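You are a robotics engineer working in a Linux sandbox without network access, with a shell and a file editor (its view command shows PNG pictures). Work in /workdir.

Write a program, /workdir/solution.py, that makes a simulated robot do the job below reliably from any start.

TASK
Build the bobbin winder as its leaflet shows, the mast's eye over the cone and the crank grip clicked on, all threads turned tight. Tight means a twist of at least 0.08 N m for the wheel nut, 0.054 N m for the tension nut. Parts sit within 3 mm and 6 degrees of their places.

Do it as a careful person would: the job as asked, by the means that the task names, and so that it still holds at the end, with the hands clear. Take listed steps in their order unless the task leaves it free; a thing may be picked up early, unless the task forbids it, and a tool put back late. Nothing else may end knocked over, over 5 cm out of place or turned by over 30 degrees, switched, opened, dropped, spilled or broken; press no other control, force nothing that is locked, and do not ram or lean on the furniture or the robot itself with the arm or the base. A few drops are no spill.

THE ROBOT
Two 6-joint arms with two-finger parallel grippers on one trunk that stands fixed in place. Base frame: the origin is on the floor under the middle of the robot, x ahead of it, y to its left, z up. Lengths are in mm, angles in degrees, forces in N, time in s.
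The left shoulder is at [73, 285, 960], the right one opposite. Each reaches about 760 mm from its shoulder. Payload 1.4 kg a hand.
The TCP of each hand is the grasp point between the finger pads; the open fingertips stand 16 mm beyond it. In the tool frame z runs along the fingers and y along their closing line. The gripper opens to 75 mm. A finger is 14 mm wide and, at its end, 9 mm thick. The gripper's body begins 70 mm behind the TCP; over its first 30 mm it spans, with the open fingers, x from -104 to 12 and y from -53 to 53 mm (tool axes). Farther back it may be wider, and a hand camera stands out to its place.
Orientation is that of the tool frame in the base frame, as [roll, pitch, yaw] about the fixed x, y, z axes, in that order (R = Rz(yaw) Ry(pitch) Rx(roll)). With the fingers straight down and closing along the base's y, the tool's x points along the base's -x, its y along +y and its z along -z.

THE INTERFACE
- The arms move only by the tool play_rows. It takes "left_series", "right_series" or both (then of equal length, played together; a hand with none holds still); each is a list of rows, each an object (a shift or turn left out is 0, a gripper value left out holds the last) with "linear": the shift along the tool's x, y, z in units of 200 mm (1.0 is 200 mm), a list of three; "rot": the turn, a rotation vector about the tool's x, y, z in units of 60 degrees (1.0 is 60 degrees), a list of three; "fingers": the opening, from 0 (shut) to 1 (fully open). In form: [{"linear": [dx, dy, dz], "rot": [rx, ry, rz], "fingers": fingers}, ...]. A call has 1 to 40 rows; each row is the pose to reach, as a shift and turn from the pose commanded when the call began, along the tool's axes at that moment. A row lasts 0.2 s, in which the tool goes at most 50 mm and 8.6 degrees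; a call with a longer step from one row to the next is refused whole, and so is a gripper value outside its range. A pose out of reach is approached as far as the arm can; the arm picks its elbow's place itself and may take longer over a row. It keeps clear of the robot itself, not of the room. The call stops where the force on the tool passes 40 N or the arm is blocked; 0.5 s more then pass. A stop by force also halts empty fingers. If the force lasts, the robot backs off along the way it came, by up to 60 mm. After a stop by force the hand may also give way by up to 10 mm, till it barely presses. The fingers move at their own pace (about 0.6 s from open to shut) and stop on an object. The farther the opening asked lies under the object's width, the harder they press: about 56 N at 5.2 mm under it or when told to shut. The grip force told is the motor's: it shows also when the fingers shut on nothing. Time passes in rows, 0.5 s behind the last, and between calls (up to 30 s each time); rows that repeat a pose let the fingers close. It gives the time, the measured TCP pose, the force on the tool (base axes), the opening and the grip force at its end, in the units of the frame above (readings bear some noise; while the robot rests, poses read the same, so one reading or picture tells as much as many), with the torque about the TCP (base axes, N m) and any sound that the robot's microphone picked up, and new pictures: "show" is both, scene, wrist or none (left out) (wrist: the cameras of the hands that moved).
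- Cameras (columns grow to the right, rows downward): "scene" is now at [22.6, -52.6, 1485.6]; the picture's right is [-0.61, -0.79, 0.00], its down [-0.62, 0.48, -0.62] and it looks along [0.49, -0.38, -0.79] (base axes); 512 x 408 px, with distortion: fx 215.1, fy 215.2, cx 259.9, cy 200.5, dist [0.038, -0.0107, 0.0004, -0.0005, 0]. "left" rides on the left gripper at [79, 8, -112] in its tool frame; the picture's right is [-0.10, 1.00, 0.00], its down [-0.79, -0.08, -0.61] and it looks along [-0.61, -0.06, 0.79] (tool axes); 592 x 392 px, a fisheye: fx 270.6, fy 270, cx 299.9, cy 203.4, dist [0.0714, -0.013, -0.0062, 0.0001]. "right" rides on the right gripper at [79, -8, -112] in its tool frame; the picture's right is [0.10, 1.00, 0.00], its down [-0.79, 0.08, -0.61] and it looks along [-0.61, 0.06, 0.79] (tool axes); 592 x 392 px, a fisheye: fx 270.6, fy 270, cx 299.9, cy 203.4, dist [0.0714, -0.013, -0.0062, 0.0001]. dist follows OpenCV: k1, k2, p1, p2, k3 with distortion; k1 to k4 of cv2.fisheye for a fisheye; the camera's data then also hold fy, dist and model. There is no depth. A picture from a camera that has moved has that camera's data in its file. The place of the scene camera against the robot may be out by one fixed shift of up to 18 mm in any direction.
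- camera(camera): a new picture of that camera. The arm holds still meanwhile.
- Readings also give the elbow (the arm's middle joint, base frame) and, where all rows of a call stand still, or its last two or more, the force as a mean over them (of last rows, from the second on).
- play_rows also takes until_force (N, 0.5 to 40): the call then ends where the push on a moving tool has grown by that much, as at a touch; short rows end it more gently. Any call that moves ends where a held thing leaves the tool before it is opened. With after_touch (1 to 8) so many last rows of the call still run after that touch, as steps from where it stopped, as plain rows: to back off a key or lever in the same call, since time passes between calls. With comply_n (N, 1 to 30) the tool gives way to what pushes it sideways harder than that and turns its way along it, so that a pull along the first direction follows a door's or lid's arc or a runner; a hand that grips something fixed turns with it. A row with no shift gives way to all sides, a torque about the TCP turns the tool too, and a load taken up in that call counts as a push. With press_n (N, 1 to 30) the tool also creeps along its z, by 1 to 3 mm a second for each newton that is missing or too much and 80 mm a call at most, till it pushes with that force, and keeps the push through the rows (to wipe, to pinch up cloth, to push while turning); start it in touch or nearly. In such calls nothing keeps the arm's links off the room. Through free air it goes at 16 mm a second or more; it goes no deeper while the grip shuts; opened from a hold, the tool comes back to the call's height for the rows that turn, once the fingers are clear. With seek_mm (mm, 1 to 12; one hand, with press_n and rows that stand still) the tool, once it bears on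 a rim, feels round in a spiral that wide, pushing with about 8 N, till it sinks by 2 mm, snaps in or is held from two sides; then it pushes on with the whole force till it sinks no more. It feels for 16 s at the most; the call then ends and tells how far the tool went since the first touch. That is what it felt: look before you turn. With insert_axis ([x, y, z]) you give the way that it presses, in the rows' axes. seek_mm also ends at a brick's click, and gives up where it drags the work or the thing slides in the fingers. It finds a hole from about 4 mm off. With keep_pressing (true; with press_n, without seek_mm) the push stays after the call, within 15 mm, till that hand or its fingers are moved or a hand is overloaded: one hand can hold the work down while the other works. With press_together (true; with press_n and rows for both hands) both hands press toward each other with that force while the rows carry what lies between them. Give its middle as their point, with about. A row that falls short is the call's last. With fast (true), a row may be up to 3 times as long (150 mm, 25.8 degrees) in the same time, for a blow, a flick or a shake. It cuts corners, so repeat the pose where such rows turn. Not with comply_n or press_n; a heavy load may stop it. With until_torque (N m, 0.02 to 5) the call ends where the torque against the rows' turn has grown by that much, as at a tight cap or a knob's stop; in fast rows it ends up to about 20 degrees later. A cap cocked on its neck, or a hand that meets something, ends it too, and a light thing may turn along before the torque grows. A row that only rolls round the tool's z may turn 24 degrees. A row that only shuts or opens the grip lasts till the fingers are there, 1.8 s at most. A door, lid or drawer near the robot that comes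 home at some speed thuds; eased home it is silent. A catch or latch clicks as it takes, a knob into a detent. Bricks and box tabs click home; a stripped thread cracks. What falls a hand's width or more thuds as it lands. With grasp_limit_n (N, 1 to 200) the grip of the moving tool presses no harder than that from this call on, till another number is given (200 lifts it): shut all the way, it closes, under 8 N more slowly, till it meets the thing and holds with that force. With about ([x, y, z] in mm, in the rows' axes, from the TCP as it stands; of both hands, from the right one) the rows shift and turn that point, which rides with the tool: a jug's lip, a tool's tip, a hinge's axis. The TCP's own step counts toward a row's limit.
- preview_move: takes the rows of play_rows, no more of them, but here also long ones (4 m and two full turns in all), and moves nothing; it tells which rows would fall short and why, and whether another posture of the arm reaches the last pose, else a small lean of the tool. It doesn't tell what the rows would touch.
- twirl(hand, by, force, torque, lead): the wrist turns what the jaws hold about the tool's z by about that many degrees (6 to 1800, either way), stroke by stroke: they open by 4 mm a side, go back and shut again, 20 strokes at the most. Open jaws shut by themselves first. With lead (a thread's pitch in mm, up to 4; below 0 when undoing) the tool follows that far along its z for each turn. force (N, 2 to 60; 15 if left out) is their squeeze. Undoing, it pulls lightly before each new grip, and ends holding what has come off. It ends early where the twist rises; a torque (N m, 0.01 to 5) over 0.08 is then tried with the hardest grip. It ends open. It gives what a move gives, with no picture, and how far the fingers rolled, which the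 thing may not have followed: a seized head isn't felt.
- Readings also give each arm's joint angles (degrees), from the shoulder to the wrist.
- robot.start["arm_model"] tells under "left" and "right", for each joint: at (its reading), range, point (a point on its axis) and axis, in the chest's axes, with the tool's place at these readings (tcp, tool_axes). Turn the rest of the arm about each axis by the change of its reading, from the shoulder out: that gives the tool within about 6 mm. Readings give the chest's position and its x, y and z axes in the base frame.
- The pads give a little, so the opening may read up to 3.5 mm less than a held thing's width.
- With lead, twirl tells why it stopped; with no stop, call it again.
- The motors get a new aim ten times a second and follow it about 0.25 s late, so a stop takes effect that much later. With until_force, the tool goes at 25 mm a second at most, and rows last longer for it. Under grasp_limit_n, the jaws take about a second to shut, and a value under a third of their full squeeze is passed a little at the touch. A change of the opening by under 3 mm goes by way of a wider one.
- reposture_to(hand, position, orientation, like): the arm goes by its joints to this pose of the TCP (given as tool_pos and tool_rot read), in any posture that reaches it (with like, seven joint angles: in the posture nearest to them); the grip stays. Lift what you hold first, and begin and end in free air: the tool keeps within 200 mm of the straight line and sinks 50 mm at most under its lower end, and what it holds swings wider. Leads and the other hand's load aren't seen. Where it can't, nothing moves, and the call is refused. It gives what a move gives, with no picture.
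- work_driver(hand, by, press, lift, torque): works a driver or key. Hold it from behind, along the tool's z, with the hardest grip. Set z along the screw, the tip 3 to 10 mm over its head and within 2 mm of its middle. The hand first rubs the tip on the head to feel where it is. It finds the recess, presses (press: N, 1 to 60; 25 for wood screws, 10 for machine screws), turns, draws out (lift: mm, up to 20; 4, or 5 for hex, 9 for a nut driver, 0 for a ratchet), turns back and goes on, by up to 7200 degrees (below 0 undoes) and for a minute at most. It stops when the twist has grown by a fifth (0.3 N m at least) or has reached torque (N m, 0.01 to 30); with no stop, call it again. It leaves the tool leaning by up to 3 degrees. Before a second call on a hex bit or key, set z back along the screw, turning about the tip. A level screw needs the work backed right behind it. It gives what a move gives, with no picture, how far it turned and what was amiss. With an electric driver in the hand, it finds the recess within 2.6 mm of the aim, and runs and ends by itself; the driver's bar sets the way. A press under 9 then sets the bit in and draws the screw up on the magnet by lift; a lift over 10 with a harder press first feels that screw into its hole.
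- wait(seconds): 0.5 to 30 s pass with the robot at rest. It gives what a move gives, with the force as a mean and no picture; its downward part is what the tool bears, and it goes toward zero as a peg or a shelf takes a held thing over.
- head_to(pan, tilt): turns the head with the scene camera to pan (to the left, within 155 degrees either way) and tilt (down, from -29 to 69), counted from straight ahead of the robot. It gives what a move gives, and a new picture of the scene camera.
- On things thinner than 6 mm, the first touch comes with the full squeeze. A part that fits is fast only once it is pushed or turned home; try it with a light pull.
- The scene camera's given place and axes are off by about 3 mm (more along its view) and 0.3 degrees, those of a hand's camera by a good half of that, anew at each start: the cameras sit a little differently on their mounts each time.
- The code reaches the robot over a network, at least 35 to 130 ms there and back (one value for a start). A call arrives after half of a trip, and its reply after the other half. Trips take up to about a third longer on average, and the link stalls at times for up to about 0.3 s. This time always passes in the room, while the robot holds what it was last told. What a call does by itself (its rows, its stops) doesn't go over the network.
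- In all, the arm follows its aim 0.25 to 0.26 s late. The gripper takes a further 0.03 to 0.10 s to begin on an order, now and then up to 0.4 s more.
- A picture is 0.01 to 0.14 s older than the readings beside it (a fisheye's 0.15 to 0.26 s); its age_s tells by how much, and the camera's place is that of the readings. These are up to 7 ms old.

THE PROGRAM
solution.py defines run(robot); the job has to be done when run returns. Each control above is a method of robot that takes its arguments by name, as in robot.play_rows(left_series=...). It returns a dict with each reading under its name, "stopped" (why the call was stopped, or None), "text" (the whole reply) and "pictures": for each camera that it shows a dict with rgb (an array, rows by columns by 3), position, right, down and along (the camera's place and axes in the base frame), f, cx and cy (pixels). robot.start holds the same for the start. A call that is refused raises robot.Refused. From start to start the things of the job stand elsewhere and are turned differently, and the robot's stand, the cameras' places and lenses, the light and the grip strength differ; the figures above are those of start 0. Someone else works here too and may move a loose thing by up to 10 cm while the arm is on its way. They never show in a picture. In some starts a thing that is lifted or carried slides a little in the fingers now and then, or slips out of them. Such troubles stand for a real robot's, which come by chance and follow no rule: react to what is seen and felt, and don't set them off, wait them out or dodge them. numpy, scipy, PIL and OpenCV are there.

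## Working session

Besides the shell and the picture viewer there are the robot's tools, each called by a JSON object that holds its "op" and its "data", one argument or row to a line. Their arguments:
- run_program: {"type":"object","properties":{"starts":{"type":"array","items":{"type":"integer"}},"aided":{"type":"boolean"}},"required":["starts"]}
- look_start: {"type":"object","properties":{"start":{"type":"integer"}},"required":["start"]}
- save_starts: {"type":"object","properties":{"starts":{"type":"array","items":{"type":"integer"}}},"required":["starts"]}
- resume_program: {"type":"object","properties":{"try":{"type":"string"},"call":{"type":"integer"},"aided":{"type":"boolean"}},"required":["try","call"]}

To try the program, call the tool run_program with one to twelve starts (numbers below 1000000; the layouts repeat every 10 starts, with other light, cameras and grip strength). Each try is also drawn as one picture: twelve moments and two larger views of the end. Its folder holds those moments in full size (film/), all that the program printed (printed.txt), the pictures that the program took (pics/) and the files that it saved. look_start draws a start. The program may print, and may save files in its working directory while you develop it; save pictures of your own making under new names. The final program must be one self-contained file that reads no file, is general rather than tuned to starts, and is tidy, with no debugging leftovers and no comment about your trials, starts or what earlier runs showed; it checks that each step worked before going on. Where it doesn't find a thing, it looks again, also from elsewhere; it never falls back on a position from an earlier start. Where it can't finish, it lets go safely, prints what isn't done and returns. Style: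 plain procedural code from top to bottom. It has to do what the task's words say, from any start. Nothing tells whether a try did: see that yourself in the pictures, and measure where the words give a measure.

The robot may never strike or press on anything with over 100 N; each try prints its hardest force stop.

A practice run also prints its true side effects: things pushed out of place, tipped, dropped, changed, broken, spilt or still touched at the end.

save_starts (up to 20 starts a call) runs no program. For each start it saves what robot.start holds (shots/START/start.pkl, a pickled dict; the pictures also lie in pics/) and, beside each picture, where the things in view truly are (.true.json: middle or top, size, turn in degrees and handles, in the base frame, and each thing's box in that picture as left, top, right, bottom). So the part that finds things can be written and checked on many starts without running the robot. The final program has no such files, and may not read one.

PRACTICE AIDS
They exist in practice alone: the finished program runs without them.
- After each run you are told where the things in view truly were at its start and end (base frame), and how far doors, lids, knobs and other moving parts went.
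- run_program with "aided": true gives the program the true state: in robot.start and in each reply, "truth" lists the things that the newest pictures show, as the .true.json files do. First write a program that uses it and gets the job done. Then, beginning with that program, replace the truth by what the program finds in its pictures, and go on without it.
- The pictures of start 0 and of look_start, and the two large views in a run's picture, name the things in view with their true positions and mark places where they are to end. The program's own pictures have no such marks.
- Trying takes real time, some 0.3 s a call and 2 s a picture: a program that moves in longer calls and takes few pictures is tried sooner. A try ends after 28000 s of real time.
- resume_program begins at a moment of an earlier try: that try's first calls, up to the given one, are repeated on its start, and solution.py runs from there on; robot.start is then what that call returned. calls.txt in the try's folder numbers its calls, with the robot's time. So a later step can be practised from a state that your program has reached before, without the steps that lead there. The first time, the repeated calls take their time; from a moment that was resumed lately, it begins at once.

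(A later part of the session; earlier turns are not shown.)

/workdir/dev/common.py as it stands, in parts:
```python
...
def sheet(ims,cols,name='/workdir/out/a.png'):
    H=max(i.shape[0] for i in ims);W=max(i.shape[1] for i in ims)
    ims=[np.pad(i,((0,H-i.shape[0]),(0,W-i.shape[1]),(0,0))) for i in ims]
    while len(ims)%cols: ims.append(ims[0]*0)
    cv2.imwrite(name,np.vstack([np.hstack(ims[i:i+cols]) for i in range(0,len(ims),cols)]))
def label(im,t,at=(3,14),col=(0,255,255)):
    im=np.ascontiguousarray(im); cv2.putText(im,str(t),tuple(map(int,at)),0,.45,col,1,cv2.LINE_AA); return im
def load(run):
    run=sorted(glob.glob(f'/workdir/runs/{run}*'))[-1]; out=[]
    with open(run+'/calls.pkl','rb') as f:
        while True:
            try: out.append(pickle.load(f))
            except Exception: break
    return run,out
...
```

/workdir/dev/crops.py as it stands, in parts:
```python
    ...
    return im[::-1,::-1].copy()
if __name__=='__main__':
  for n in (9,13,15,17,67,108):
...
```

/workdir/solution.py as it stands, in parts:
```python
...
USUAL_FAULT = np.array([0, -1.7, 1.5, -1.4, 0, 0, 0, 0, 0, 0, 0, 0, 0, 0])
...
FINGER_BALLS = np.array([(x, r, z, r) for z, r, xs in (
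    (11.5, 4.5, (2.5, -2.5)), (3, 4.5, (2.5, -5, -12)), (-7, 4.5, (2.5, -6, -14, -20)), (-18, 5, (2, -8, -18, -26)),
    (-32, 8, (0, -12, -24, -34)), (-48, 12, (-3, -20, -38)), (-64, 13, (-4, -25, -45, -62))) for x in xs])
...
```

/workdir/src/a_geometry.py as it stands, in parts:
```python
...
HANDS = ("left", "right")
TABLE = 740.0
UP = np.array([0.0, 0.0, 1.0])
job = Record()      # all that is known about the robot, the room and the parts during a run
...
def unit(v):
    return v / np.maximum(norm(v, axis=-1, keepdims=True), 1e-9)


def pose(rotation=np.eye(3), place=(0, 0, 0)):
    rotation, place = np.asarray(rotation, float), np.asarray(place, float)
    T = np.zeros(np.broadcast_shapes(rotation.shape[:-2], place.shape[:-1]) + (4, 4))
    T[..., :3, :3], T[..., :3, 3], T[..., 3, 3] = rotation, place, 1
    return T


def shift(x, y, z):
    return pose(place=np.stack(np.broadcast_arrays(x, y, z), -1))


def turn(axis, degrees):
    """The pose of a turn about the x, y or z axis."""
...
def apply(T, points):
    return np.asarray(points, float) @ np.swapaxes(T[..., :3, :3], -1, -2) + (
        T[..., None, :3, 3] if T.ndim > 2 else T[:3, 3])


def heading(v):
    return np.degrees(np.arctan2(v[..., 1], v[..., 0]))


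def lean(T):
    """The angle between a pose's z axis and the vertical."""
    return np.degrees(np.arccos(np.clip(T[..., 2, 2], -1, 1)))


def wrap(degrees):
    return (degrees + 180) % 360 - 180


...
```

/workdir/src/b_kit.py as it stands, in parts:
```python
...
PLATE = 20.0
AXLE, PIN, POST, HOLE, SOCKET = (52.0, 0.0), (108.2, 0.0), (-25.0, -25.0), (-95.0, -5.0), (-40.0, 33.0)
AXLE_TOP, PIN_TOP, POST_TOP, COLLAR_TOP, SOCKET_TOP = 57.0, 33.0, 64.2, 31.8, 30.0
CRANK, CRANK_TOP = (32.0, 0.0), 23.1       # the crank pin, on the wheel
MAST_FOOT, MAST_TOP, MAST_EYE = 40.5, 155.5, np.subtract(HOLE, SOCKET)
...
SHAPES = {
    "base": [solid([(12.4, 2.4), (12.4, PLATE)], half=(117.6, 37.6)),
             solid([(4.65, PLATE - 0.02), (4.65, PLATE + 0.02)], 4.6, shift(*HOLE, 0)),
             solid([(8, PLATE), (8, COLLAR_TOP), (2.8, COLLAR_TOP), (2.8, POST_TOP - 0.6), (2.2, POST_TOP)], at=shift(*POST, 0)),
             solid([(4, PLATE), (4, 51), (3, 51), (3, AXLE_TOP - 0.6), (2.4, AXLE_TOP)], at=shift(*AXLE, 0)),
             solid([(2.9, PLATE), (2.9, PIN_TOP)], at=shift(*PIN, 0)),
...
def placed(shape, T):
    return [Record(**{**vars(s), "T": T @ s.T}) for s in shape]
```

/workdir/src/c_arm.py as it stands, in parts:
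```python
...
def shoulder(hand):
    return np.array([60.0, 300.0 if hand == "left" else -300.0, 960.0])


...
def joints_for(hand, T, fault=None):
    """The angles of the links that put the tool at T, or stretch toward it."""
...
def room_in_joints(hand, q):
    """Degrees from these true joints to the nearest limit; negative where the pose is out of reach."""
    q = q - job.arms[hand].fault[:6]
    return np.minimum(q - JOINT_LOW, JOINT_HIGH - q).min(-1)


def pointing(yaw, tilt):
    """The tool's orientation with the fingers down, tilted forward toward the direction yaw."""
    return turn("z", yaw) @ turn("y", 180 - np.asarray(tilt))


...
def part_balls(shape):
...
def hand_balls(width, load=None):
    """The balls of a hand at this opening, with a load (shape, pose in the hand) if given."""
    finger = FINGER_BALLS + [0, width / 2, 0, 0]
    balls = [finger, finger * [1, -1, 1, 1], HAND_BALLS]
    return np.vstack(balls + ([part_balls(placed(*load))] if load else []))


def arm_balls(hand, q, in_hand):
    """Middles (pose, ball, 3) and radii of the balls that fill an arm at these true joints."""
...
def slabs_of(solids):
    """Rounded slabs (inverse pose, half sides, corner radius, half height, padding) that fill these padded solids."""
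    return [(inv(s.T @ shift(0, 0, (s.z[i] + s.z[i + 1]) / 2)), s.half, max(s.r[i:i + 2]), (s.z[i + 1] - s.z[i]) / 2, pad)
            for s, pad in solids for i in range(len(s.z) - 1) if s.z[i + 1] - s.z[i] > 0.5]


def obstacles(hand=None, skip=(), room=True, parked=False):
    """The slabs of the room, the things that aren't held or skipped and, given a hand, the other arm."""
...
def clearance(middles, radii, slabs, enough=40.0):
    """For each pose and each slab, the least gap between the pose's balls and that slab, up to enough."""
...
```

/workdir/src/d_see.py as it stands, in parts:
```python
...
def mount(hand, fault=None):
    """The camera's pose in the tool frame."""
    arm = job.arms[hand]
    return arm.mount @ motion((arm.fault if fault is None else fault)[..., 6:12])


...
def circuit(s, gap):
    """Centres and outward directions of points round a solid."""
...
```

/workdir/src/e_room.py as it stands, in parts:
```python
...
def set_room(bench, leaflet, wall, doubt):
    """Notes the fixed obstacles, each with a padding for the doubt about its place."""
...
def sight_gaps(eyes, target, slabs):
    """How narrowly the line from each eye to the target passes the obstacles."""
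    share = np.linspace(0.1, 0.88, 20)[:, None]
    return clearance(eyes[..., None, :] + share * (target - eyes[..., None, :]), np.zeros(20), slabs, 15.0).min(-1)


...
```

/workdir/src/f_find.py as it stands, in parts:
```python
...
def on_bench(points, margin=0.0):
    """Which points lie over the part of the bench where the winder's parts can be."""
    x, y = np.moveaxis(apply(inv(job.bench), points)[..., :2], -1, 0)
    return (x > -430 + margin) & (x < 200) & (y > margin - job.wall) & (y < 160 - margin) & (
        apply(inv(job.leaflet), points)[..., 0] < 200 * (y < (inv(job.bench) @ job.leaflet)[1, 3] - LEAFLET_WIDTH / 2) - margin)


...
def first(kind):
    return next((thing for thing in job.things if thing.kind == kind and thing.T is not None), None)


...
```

```bash
cd /workdir && git init -q 2>/dev/null; mv src/g_handle.py dev/old_handle.py && cat > src/g_plan.py <<'E'


# ------------------------------------------------------------------ choosing a grasp

# For each kind: its width where it is held, and how far over its foot the fingers' lowest corner may be.
GRIPS = {"washer": (22, [-2]), "wheel": (26, [13]), "wheel nut": (22, [2]), "crank grip": (17, [17]),
         "spindle": (18, [12]), "tyre": (27, [2]), "bobbin": (20, [1]), "disc": (26, [-2]), "spring": (11, [4]),
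         "tension nut": (18, [2]), "rod": (6, [35, 50, 65]), "seat": (20, [10]), "cone": (29, [45, 62]),
         "mast": (4, [48, 70, 95, 120])}
MAST_ARM_HOLDS = [SHAPES["mast"][2].T @ shift(0, 0, along) for along in (15, 35)]
TILTS, SPINS = np.r_[-150:-20:10, -20:60:5, 60:151:10], np.arange(0, 360, 10.0)
PAD = 9.0           # from the TCP to the middle of the fingertips
MARGIN = 14.0       # by which the fingers open wider than a part
LIFT = 40.0
HOPELESS = 200.0    # a cost at which a move isn't tried


def grasps_of(part, T):
    """Tool poses in the frame of a part at T, by hold and tilt, and by spin."""
    holds = [shift(0, 0, low) for low in GRIPS[part.kind][1]] + (MAST_ARM_HOLDS if part.kind == "mast" else [])
    holds = np.array([hold @ turn("z", heading((T @ hold)[2])) for hold in holds])
    height = 7 * (abs(np.cos(np.radians(TILTS))) + abs(np.sin(np.radians(TILTS))))
    tilted = shift(0, 0, height) @ pointing(0, TILTS) @ shift(0, 0, -PAD)
    return (holds[:, None, None] @ turn("z", SPINS) @ tilted[:, None]).reshape(-1, len(SPINS), 4, 4)


def over_table(tools, width):
    """How far the tools must be raised to clear the table, and how far the fingertips then reach under the pads' middle."""
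    tips = apply(tools, [(x, side * (width / 2 + y), 16) for y in (1, 6) for side in (1, -1) for x in (7, -7)])[..., 2]
    middle = apply(tools, [(0, 0, PAD)])[..., 0, 2]
    lift = np.maximum(TABLE - tips.min(-1), 0)
    return lift, np.maximum(middle, TABLE + 3) - lift - np.maximum(tips[..., :2].min(-1), tips[..., 2:4].min(-1))


def tools_for(part, T, grasps):
    return shift(0, 0, over_table(T @ grasps, GRIPS[part.kind][0])[0]) @ T @ grasps


def backed_off(tools):
    return shift(0, 0, 12) @ tools @ shift(0, 0, -40)


def crowding(middles, radii, slabs):
    """The cost of coming near the slabs; the first axis counts the poses along one way."""
    return 30 * np.sum(np.exp(-np.maximum(clearance(middles, radii, slabs, 15.0).min(0), -12) / 3) - np.exp(-5), -1)


def rate_tools(hand, tools, part, rise, slabs, own=()):
    """The cost of coming to each tool pose with open fingers, and of going up from it by rise."""
    ways = np.array([shift(0, 0, 4) @ tools, tools @ shift(0, 0, -18), backed_off(tools)]
                    + [shift(0, 0, up) @ tools for up in np.linspace(0, rise, int(rise / 30) + 2)[1:]])
    q = joints_for(hand, ways)
    room, cost = room_in_joints(hand, q).min(0), np.full(tools.shape[:-2], np.inf)
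    fine = (room > 0) & (tools[..., 2, 2] < 0.1)
    for some in np.array_split(np.flatnonzero(fine), fine.sum() // 400 + 1) if fine.any() else ():
        joints, count = q.reshape(len(ways), -1, 6)[:, some], 2 * len(FINGER_BALLS)
        middles, radii = arm_balls(hand, joints, hand_balls(GRIPS[part.kind][0] + MARGIN))
        cost.flat[some] = (crowding(middles[..., :count, :], radii[:count], slabs[1:]) + crowding(middles[:3], radii, own)
                           + crowding(middles[..., count:, :], radii[count:] + 3, slabs)
                           + np.maximum(8 - room.flat[some], 0) + np.sum((joints[0, :, 4:] / (45, 75)) ** 2, -1))
    return cost


def rate_sight(hand, tools, spots, part):
    """The cost of what stands between the hand's camera and these spots."""
    eyes = (tools @ mount(hand))[..., :3, 3]
    return 1.5 * np.maximum(8 - sight_gaps(eyes, spots[..., None, :], obstacles(skip=[part], room=False)), 0)


def rate_taking(hand, part, T, skip=()):
    """The grasps with which a part at T can be taken, and their costs."""
    grasps = grasps_of(part, T)
    tools, bite = tools_for(part, T, grasps), over_table(T @ grasps, GRIPS[part.kind][0])[1]
    cost, fine = np.full(bite.shape, np.inf), bite > 0.3
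    cost[fine] = 40 * np.exp(-bite[fine] / 1.2) + rate_tools(
        hand, tools[fine], part, LIFT, obstacles(hand, [part, *skip], parked=True), slabs_of([(s, 0) for s in placed(part.shape, T)]))
    fine = cost < HOPELESS
    if fine.any():
        cost[fine] += rate_sight(hand, tools[fine], apply(tools[fine], [(0, 0, PAD)])[:, 0], part)
    if len(part.shape) == 1:
        fine &= cost == cost.min(1, keepdims=True)
    order = np.argsort(cost[fine])[:200]
    return grasps[fine][order], cost[fine][order]


def rate_aiming(hand, grasps):
    """The cost of guiding a part's foot in these grasps: the camera must show it, and steeply."""
    eye = grasps @ mount(hand)
    slant = np.degrees(np.arccos(unit(eye[..., :3, 3])[..., 2]))
    sideways, down, _ = np.moveaxis(unit(inv(eye)[..., :3, 3]), -1, 0)
    return ((slant / 55) ** 8 + (norm(grasps[..., :3, 3], axis=-1) / 50) ** 2
            + 200 * np.maximum(np.maximum(down - 0.15, -0.55 - down), np.maximum(abs(sideways) - 0.4, 0)))


def rate_putting(hand, part, grasps, goal):
    """The cost of bringing the part to each of the goal's poses (columns) in each grasp (rows)."""
    tools = goal.poses @ grasps[:, None]
    cost = rate_tools(hand, tools, part, goal.rise, obstacles(hand, [part], parked=True)) + goal.costs
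    fine = cost < HOPELESS
    if goal.step and fine.any():
        up = shift(0, 0, goal.step.mouth - goal.step.rest + 4)
        cost[fine] += rate_sight(hand, up @ tools[fine], (up @ goal.poses[0])[:3, 3], part)
        cost += rate_aiming(hand, grasps)[:, None]
    return cost


def with_stroke(cost):
    """Adds to the cost of each spin that of turning on clockwise from it."""
    ahead = np.maximum.accumulate([np.roll(cost, k, -1) for k in range(1, 17)])
    return cost + 0.6 * np.minimum(ahead - np.minimum(cost, HOPELESS), 60).clip(0).mean(0)


def rate_carrying(part, T, goal):
    """For each of the goal's poses, the best plan to bring the part there from T."""
    plans = [Record(cost=np.inf, to=to) for to in goal.poses]
    for hand in HANDS:
        grasps, taking = rate_taking(hand, part, T)
        if len(grasps):
            putting = rate_putting(hand, part, grasps, goal)
            costs = taking[:, None] + (with_stroke(putting) if goal.step and goal.step.twist else putting)
            for plan, column in zip(plans, costs.T):
                if column.min() < plan.cost:
                    vars(plan).update(cost=column.min(), hand=hand, grasp=grasps[np.argmin(column)])
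    return sorted(plans, key=lambda plan: plan.cost)


def goal_of(step, part):
    """The poses in which a step may leave its part, with their costs and the height to come down from."""
    yaws, costs = SPINS, 0.0
    if step.kind == "wheel":
        yaws = np.arange(100.0, 261, 20)
        costs = (abs(wrap(heading(job.base.T[:3, 0]) + yaws - heading(-job.base.T[:3, 3]))) / 60) ** 2
    if step.kind == "mast":
        yaws = np.array([yaw for yaw in (0, 90, 180, 270) if part.seat is None or abs(wrap(yaw - heading(part.seat[:3, 0]))) > 45])
        costs = 30.0 * (yaws != 0)
    place = apply(first(step.host).T, (*step.at, step.rest))
    return Record(poses=pose(job.base.T[:3, :3], place) @ turn("z", yaws), costs=costs, rise=step.top - step.rest + 15, step=step)


def free_places(part, count):
    """A goal of some poses in which the part can rest on the table, away from everything else."""
    rests = np.eye(4)[None]
    if part.kind == "wheel":
        rests = turn("z", np.arange(0, 360, 45))
    if part.kind == "mast":
        rests = (turn("z", np.arange(0, 360, 20))[:, None] @ shift(-90, 0, 5.6) @ turn("y", 91)
                 @ turn("z", np.array([94, -94]) - heading(MAST_EYE))).reshape(-1, 4, 4)
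    x, y = np.meshgrid(np.arange(-400, -20, 20.0), np.arange(60 - job.wall, -10, 20.0))
    poses = (job.bench @ shift(x.ravel(), y.ravel(), 0)[:, None] @ rests).reshape(-1, 4, 4)
    poses[:, 2, 3] += TABLE - job.bench[2, 3]
    poses = np.random.default_rng(len(job.sightings)).permutation(poses)[:4000]
    balls = part_balls(part.shape)
    middles = apply(poses, balls[:, :3])
    gaps = clearance(middles, balls[:, 3], obstacles(skip=[part])[1:], 70.0).min(-1)
    reach = np.min([norm(middles.mean(1) - shoulder(hand), axis=-1) for hand in HANDS], 0)
    costs = 40 * np.exp(-gaps / 14) + 100 * (~on_bench(middles, 25).all(1) | (middles[..., 0].min(1) < 270) | (gaps < 12))
    chosen = np.argsort(np.round((costs + ((reach - 460) / 60) ** 2) / 5), kind="stable")[:count]
    return Record(poses=poses[chosen], costs=costs[chosen], rise=LIFT, step=None)


def plan_detour(part, goal):
    """The best plan to lay the part down elsewhere, with the cost of taking it on from there to the goal."""
    plans = [plan for plan in rate_carrying(part, part.T, free_places(part, 60 if part.kind == "mast" else 12))[:14] if plan.cost < HOPELESS]
    for plan in plans:
        plan.onward = min(rate_carrying(part, plan.to, goal)[0].cost, HOPELESS) if goal else 0.0
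    return min(plans, key=lambda plan: plan.cost + plan.onward, default=None)


def hindrance(part):
    """The loose thing that lies on the part or badly hinders the hand from taking it, or None."""
    def cost_without(skip):
        return min(np.min(rate_taking(hand, part, part.T, skip)[1], initial=HOPELESS) for hand in HANDS)

    balls, cost = part_balls(placed(part.shape, part.T)), cost_without([])
    for thing in sorted(job.things, key=lambda t: t.kind != "mast"):
        if thing is not part and thing.kind in GRIPS and thing.T is not None and thing.seat is None:
            slabs = slabs_of([(s, 0) for s in placed(thing.shape, thing.T)])
            lifted = clearance(balls[:, :3] + np.arange(4, 60, 5)[:, None, None] * UP, balls[:, 3], slabs, 150.0).min()
            if lifted < 1 and thing.kind == "mast" or lifted < 150 and cost > 30 and cost_without([thing]) < cost - 25:
                return thing
    return None
E
cat >> src/b_kit.py <<'E'


def step(kind, host, at, mouth, rest, top=None, twist=0.0):
    """A step of the leaflet: on its host, the part enters at the height mouth and comes to rest; top is the host's highest point there."""
    return Record(kind=kind, host=host, at=at, mouth=mouth, rest=rest, top=top or mouth, twist=twist)


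STEPS = [step("washer", "base", AXLE, AXLE_TOP, PLATE),
         step("wheel", "base", AXLE, AXLE_TOP, 25.0),
         step("wheel nut", "base", AXLE, AXLE_TOP, 51.0, twist=0.08),
         step("crank grip", "wheel", CRANK, CRANK_TOP, 10.0),
         step("spindle", "base", PIN, PIN_TOP, PLATE),
         step("tyre", "spindle", (0, 0), 22.4, 2.5, top=37.0),
         step("bobbin", "spindle", (0, 0), 37.0, 22.4),
         step("disc", "base", POST, POST_TOP, 32.0),
         step("disc", "base", POST, POST_TOP, 37.0),
         step("spring", "base", POST, POST_TOP, 42.0),
         step("tension nut", "base", POST, POST_TOP, 58.0, twist=0.054),
         step("rod", "base", HOLE, PLATE, 7.0),
         step("seat", "rod", (0, 0), 85.0, 13.0),
         step("cone", "rod", (0, 0), 85.0, 16.0),
         step("mast", "base", SOCKET, SOCKET_TOP, 10.0)]
E
cat > dev/plantest.py <<'E'
exec(open('/workdir/dev/common.py').read())
S={**pickle.load(open('out/state30.pkl','rb')),**pickle.load(open('out/state35.pkl','rb'))}
def tl(T): return int(round(180-lean(T)))
def desc(p,T): return f"{p.hand[0]}{p.cost:.0f} t{tl(T@p.grasp)}/{tl(p.to@p.grasp)}" if p.cost<1e4 else 'inf'
for s in map(int,sys.argv[1:]):
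    t0=time.time(); job.things,bench,leaflet,wall,fm=S[s]; job.base=job.things[0]; job.unknown=[]; job.sightings=[]; set_room(bench,leaflet,wall,7.)
    job.arms={h:Record(fault=USUAL_FAULT,mount=m,holds=None) for h,(f,m) in fm.items()}; txt=''
    for st in STEPS:
        part=next(t for t in job.things if t.kind==st.kind and t.seat is None); txt+=f' | {st.kind}:'
        for it in range(5):
            goal=goal_of(st,part); h=hindrance(part)
            if h: 
                d=plan_detour(h,None); txt+=f' ASIDE {h.kind} '+(desc(d,h.T) if d else 'NONE')
                if d: h.T=d.to; continue
            p=rate_carrying(part,part.T,goal)[0]
            if p.cost>40 and part.seat is None:
                d=plan_detour(part,goal)
                if d and d.cost+d.onward+5<p.cost: txt+=f' ({p.cost:.0f}) VIA '+desc(d,part.T); part.T=d.to; continue
            txt+=' '+desc(p,part.T); part.T=p.to; part.seat=inv(job.base.T)@p.to
            if st.twist and p.cost<1e4:
                c=rate_putting(p.hand,part,p.grasp[None],goal)[0]; txt+=f' range{10*(c<c.min()+25).sum()}'
            if st.kind=='mast' and abs(heading(part.seat[:3,0]))>5: txt+=f' yaw{heading(part.seat[:3,0]):.0f}'; continue
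            break
    print(s,f'{time.time()-t0:.0f}s',txt,flush=True)
E
(OMP_NUM_THREADS=1 timeout 550 python dev/plantest.py 30 31 32 33 34 > out/f1.txt 2>&1 &  OMP_NUM_THREADS=1 timeout 550 python dev/plantest.py 35 36 37 38 39 > out/f2.txt 2>&1; wait); cat out/f1.txt out/f2.txt
```

```text
30 17s  | washer: r14 t25/25 | wheel: r16 t40/40 | wheel nut: r10 t20/20 range160 | crank grip: r7 t15/15 | spindle: r5 t25/25 | tyre: r7 t25/25 | bobbin: r5 t15/15 | disc: r9 t20/20 | disc: r11 t20/20 | spring: r7 t15/15 | tension nut: r4 t10/10 range220 | rod: r4 t20/20 | seat: r5 t15/15 | cone: r18 t20/20 | mast: (44) VIA r5 t21/14 r9 t36/55
31 29s  | washer: l13 t30/30 | wheel: ASIDE mast r9 t23/34 l9 t30/30 | wheel nut: l5 t10/10 range220 | crank grip: l11 t35/35 | spindle: l4 t20/20 | tyre: l5 t20/20 | bobbin: l7 t30/30 | disc: l8 t15/15 | disc: l11 t20/20 | spring: l7 t15/15 | tension nut: l3 t5/5 range230 | rod: r6 t46/45 | seat: r8 t35/35 | cone: r19 t40/40 | mast: (68) VIA l5 t34/34 r11 t36/55
32 34s  | washer: l14 t25/25 | wheel: l19 t50/50 | wheel nut: l4 t10/10 range220 | crank grip: l8 t10/10 | spindle: l4 t25/25 | tyre: l5 t20/20 | bobbin: l4 t10/10 | disc: l8 t20/20 | disc: l11 t20/20 | spring: l7 t20/20 | tension nut: (inf) VIA r13 t40/40 l11 t25/25 range140 | rod: l7 t50/50 | seat: l7 t30/30 | cone: l21 t55/55 | mast: (104) VIA r3 t41/41 l25 t37/55
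33 35s  | washer: r14 t25/25 | wheel: r5 t15/15 | wheel nut: r5 t10/10 range220 | crank grip: r7 t15/15 | spindle: r6 t10/10 | tyre: r22 t10/10 | bobbin: r5 t10/10 | disc: r9 t15/15 | disc: r11 t20/20 | spring: r7 t20/20 | tension nut: r30 t15/15 range130 | rod: r4 t5/5 | seat: r5 t10/10 | cone: r18 t35/35 | mast: (inf) VIA r10 t38/39 r10 t36/55
34 20s  | washer: l14 t25/25 | wheel: ASIDE mast l29 t46/53 l11 t35/35 | wheel nut: l15 t25/25 range130 | crank grip: l9 t25/25 | spindle: l6 t30/30 | tyre: l7 t30/30 | bobbin: l6 t30/30 | disc: l8 t15/15 | disc: l11 t20/20 | spring: l23 t45/45 | tension nut: l15 t45/45 range170 | rod: l6 t45/45 | seat: l5 t10/10 | cone: l23 t60/60 | mast: l11 t41/50
35 21s  | washer: l13 t30/30 | wheel: l8 t30/30 | wheel nut: l4 t10/10 range230 | crank grip: l8 t15/15 | spindle: l4 t20/20 | tyre: (173) VIA r28 t50/50 l5 t20/20 | bobbin: r15 t45/45 | disc: l8 t15/15 | disc: l11 t20/20 | spring: l7 t15/15 | tension nut: l4 t10/10 range220 | rod: l5 t41/40 | seat: l5 t10/10 | cone: r20 t50/50 | mast: inf
36 20s  | washer: l13 t30/30 | wheel: l10 t30/30 | wheel nut: l5 t10/10 range230 | crank grip: l8 t15/15 | spindle: l4 t15/15 | tyre: l6 t10/10 | bobbin: l5 t10/10 | disc: l8 t15/15 | disc: l11 t20/20 | spring: l8 t30/30 | tension nut: l3 t5/5 range230 | rod: l4 t26/25 | seat: ASIDE mast r60 t51/48 r112 t55/55 | cone: r21 t55/55 | mast: l8 t41/50
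37 32s  | washer: r14 t25/25 | wheel: r6 t30/30 | wheel nut: r5 t15/15 range190 | crank grip: r7 t15/15 | spindle: r5 t20/20 | tyre: ASIDE mast r6 t17/19 r5 t20/20 | bobbin: r5 t15/15 | disc: r8 t15/15 | disc: r11 t20/20 | spring: r8 t25/25 | tension nut: r4 t20/20 range190 | rod: r4 t25/25 | seat: r5 t10/10 | cone: r17 t5/5 | mast: (134) VIA r5 t1/1 r40 t36/55 yaw180 r10 t10/10
38 34s  | washer: l14 t30/30 | wheel: r7 t35/35 | wheel nut: l22 t40/40 range120 | crank grip: r8 t25/25 | spindle: l16 t45/45 | tyre: l29 t40/40 | bobbin: r11 t40/40 | disc: l8 t15/15 | disc: l11 t20/20 | spring: l7 t15/15 | tension nut: l6 t15/15 range170 | rod: r8 t55/55 | seat: l5 t10/10 | cone: r18 t30/30 | mast: (inf) VIA r152 t40/62 r11 t36/55
39 69s  | washer: l14 t25/25 | wheel: (93) VIA r10 t45/45 l5 t15/15 | wheel nut: l4 t5/5 range230 | crank grip: l8 t10/10 | spindle: l4 t15/15 | tyre: l5 t20/20 | bobbin: l18 t45/45 | disc: l9 t25/25 | disc: l11 t25/25 | spring: l12 t40/40 | tension nut: l18 t35/35 range120 | rod: ASIDE mast l101 t39/58 l7 t50/50 | seat: l7 t35/35 | cone: l19 t40/40 | mast: (89) VIA r4 t26/26 r41 t36/55 yaw180 l45 t60/60 yaw-90 l9 t45/45
```

```bash
cd /workdir && cat > dev/topview.py <<'E'
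exec(open('/workdir/dev/common.py').read())
def topview(size=620,sc=.95,extra=()):
    im=np.full((size,size,3),255,np.uint8); c=apply(job.bench,(-170,-310,0))
    def px(p): p=np.asarray(p); return np.round(np.stack([size/2-(p[...,1]-c[1])*sc,size/2-(p[...,0]-c[0])*sc],-1)).astype(np.int32)
    def poly(s,col,th):
        cen,out=circuit(s,3); pts=np.vstack([apply(s.T,cen+r*out+z*UP) for r,z in zip(s.r,s.z)]); cv2.polylines(im,[cv2.convexHull(px(pts))],True,col,th,cv2.LINE_AA)
    for s,pad in job.room[1:]: poly(s,(150,150,150),1)
    for t in job.things:
        if t.T is not None:
            for s in placed(t.shape,t.T): poly(s,(0,0,200) if t.kind=='mast' else (0,0,0),1)
            cv2.putText(im,t.kind,tuple(px(t.T[:3,3])+[8,-8]),0,.35,(200,0,0),1,cv2.LINE_AA)
    for h in HANDS:
        for r in (500,600,700): cv2.circle(im,tuple(px(shoulder(h))),int(r*sc),(0,200,0) if h=='left' else (0,180,255),1,cv2.LINE_AA)
    for m,r in extra:
        for a,b in zip(m,r): cv2.circle(im,tuple(px(a)),int(b*sc),(200,0,200),1,cv2.LINE_AA)
    return im
def setup(s):
    S={**pickle.load(open('out/state30.pkl','rb')),**pickle.load(open('out/state35.pkl','rb'))}
    job.things,bench,leaflet,wall,fm=S[s]; job.base=job.things[0]; job.unknown=[]; job.sightings=[]; set_room(bench,leaflet,wall,7.)
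    job.arms={h:Record(fault=USUAL_FAULT,mount=m,holds=None) for h,(f,m) in fm.items()}
if __name__=='__main__' and sys.argv[0].endswith('topview.py'):
    ims=[]
    for s in map(int,sys.argv[1:]): setup(s); ims.append(label(topview(),s,col=(0,0,0)))
    sheet(ims,2)
E
python dev/topview.py 35 36 38 39
```

```text
(no output)
```

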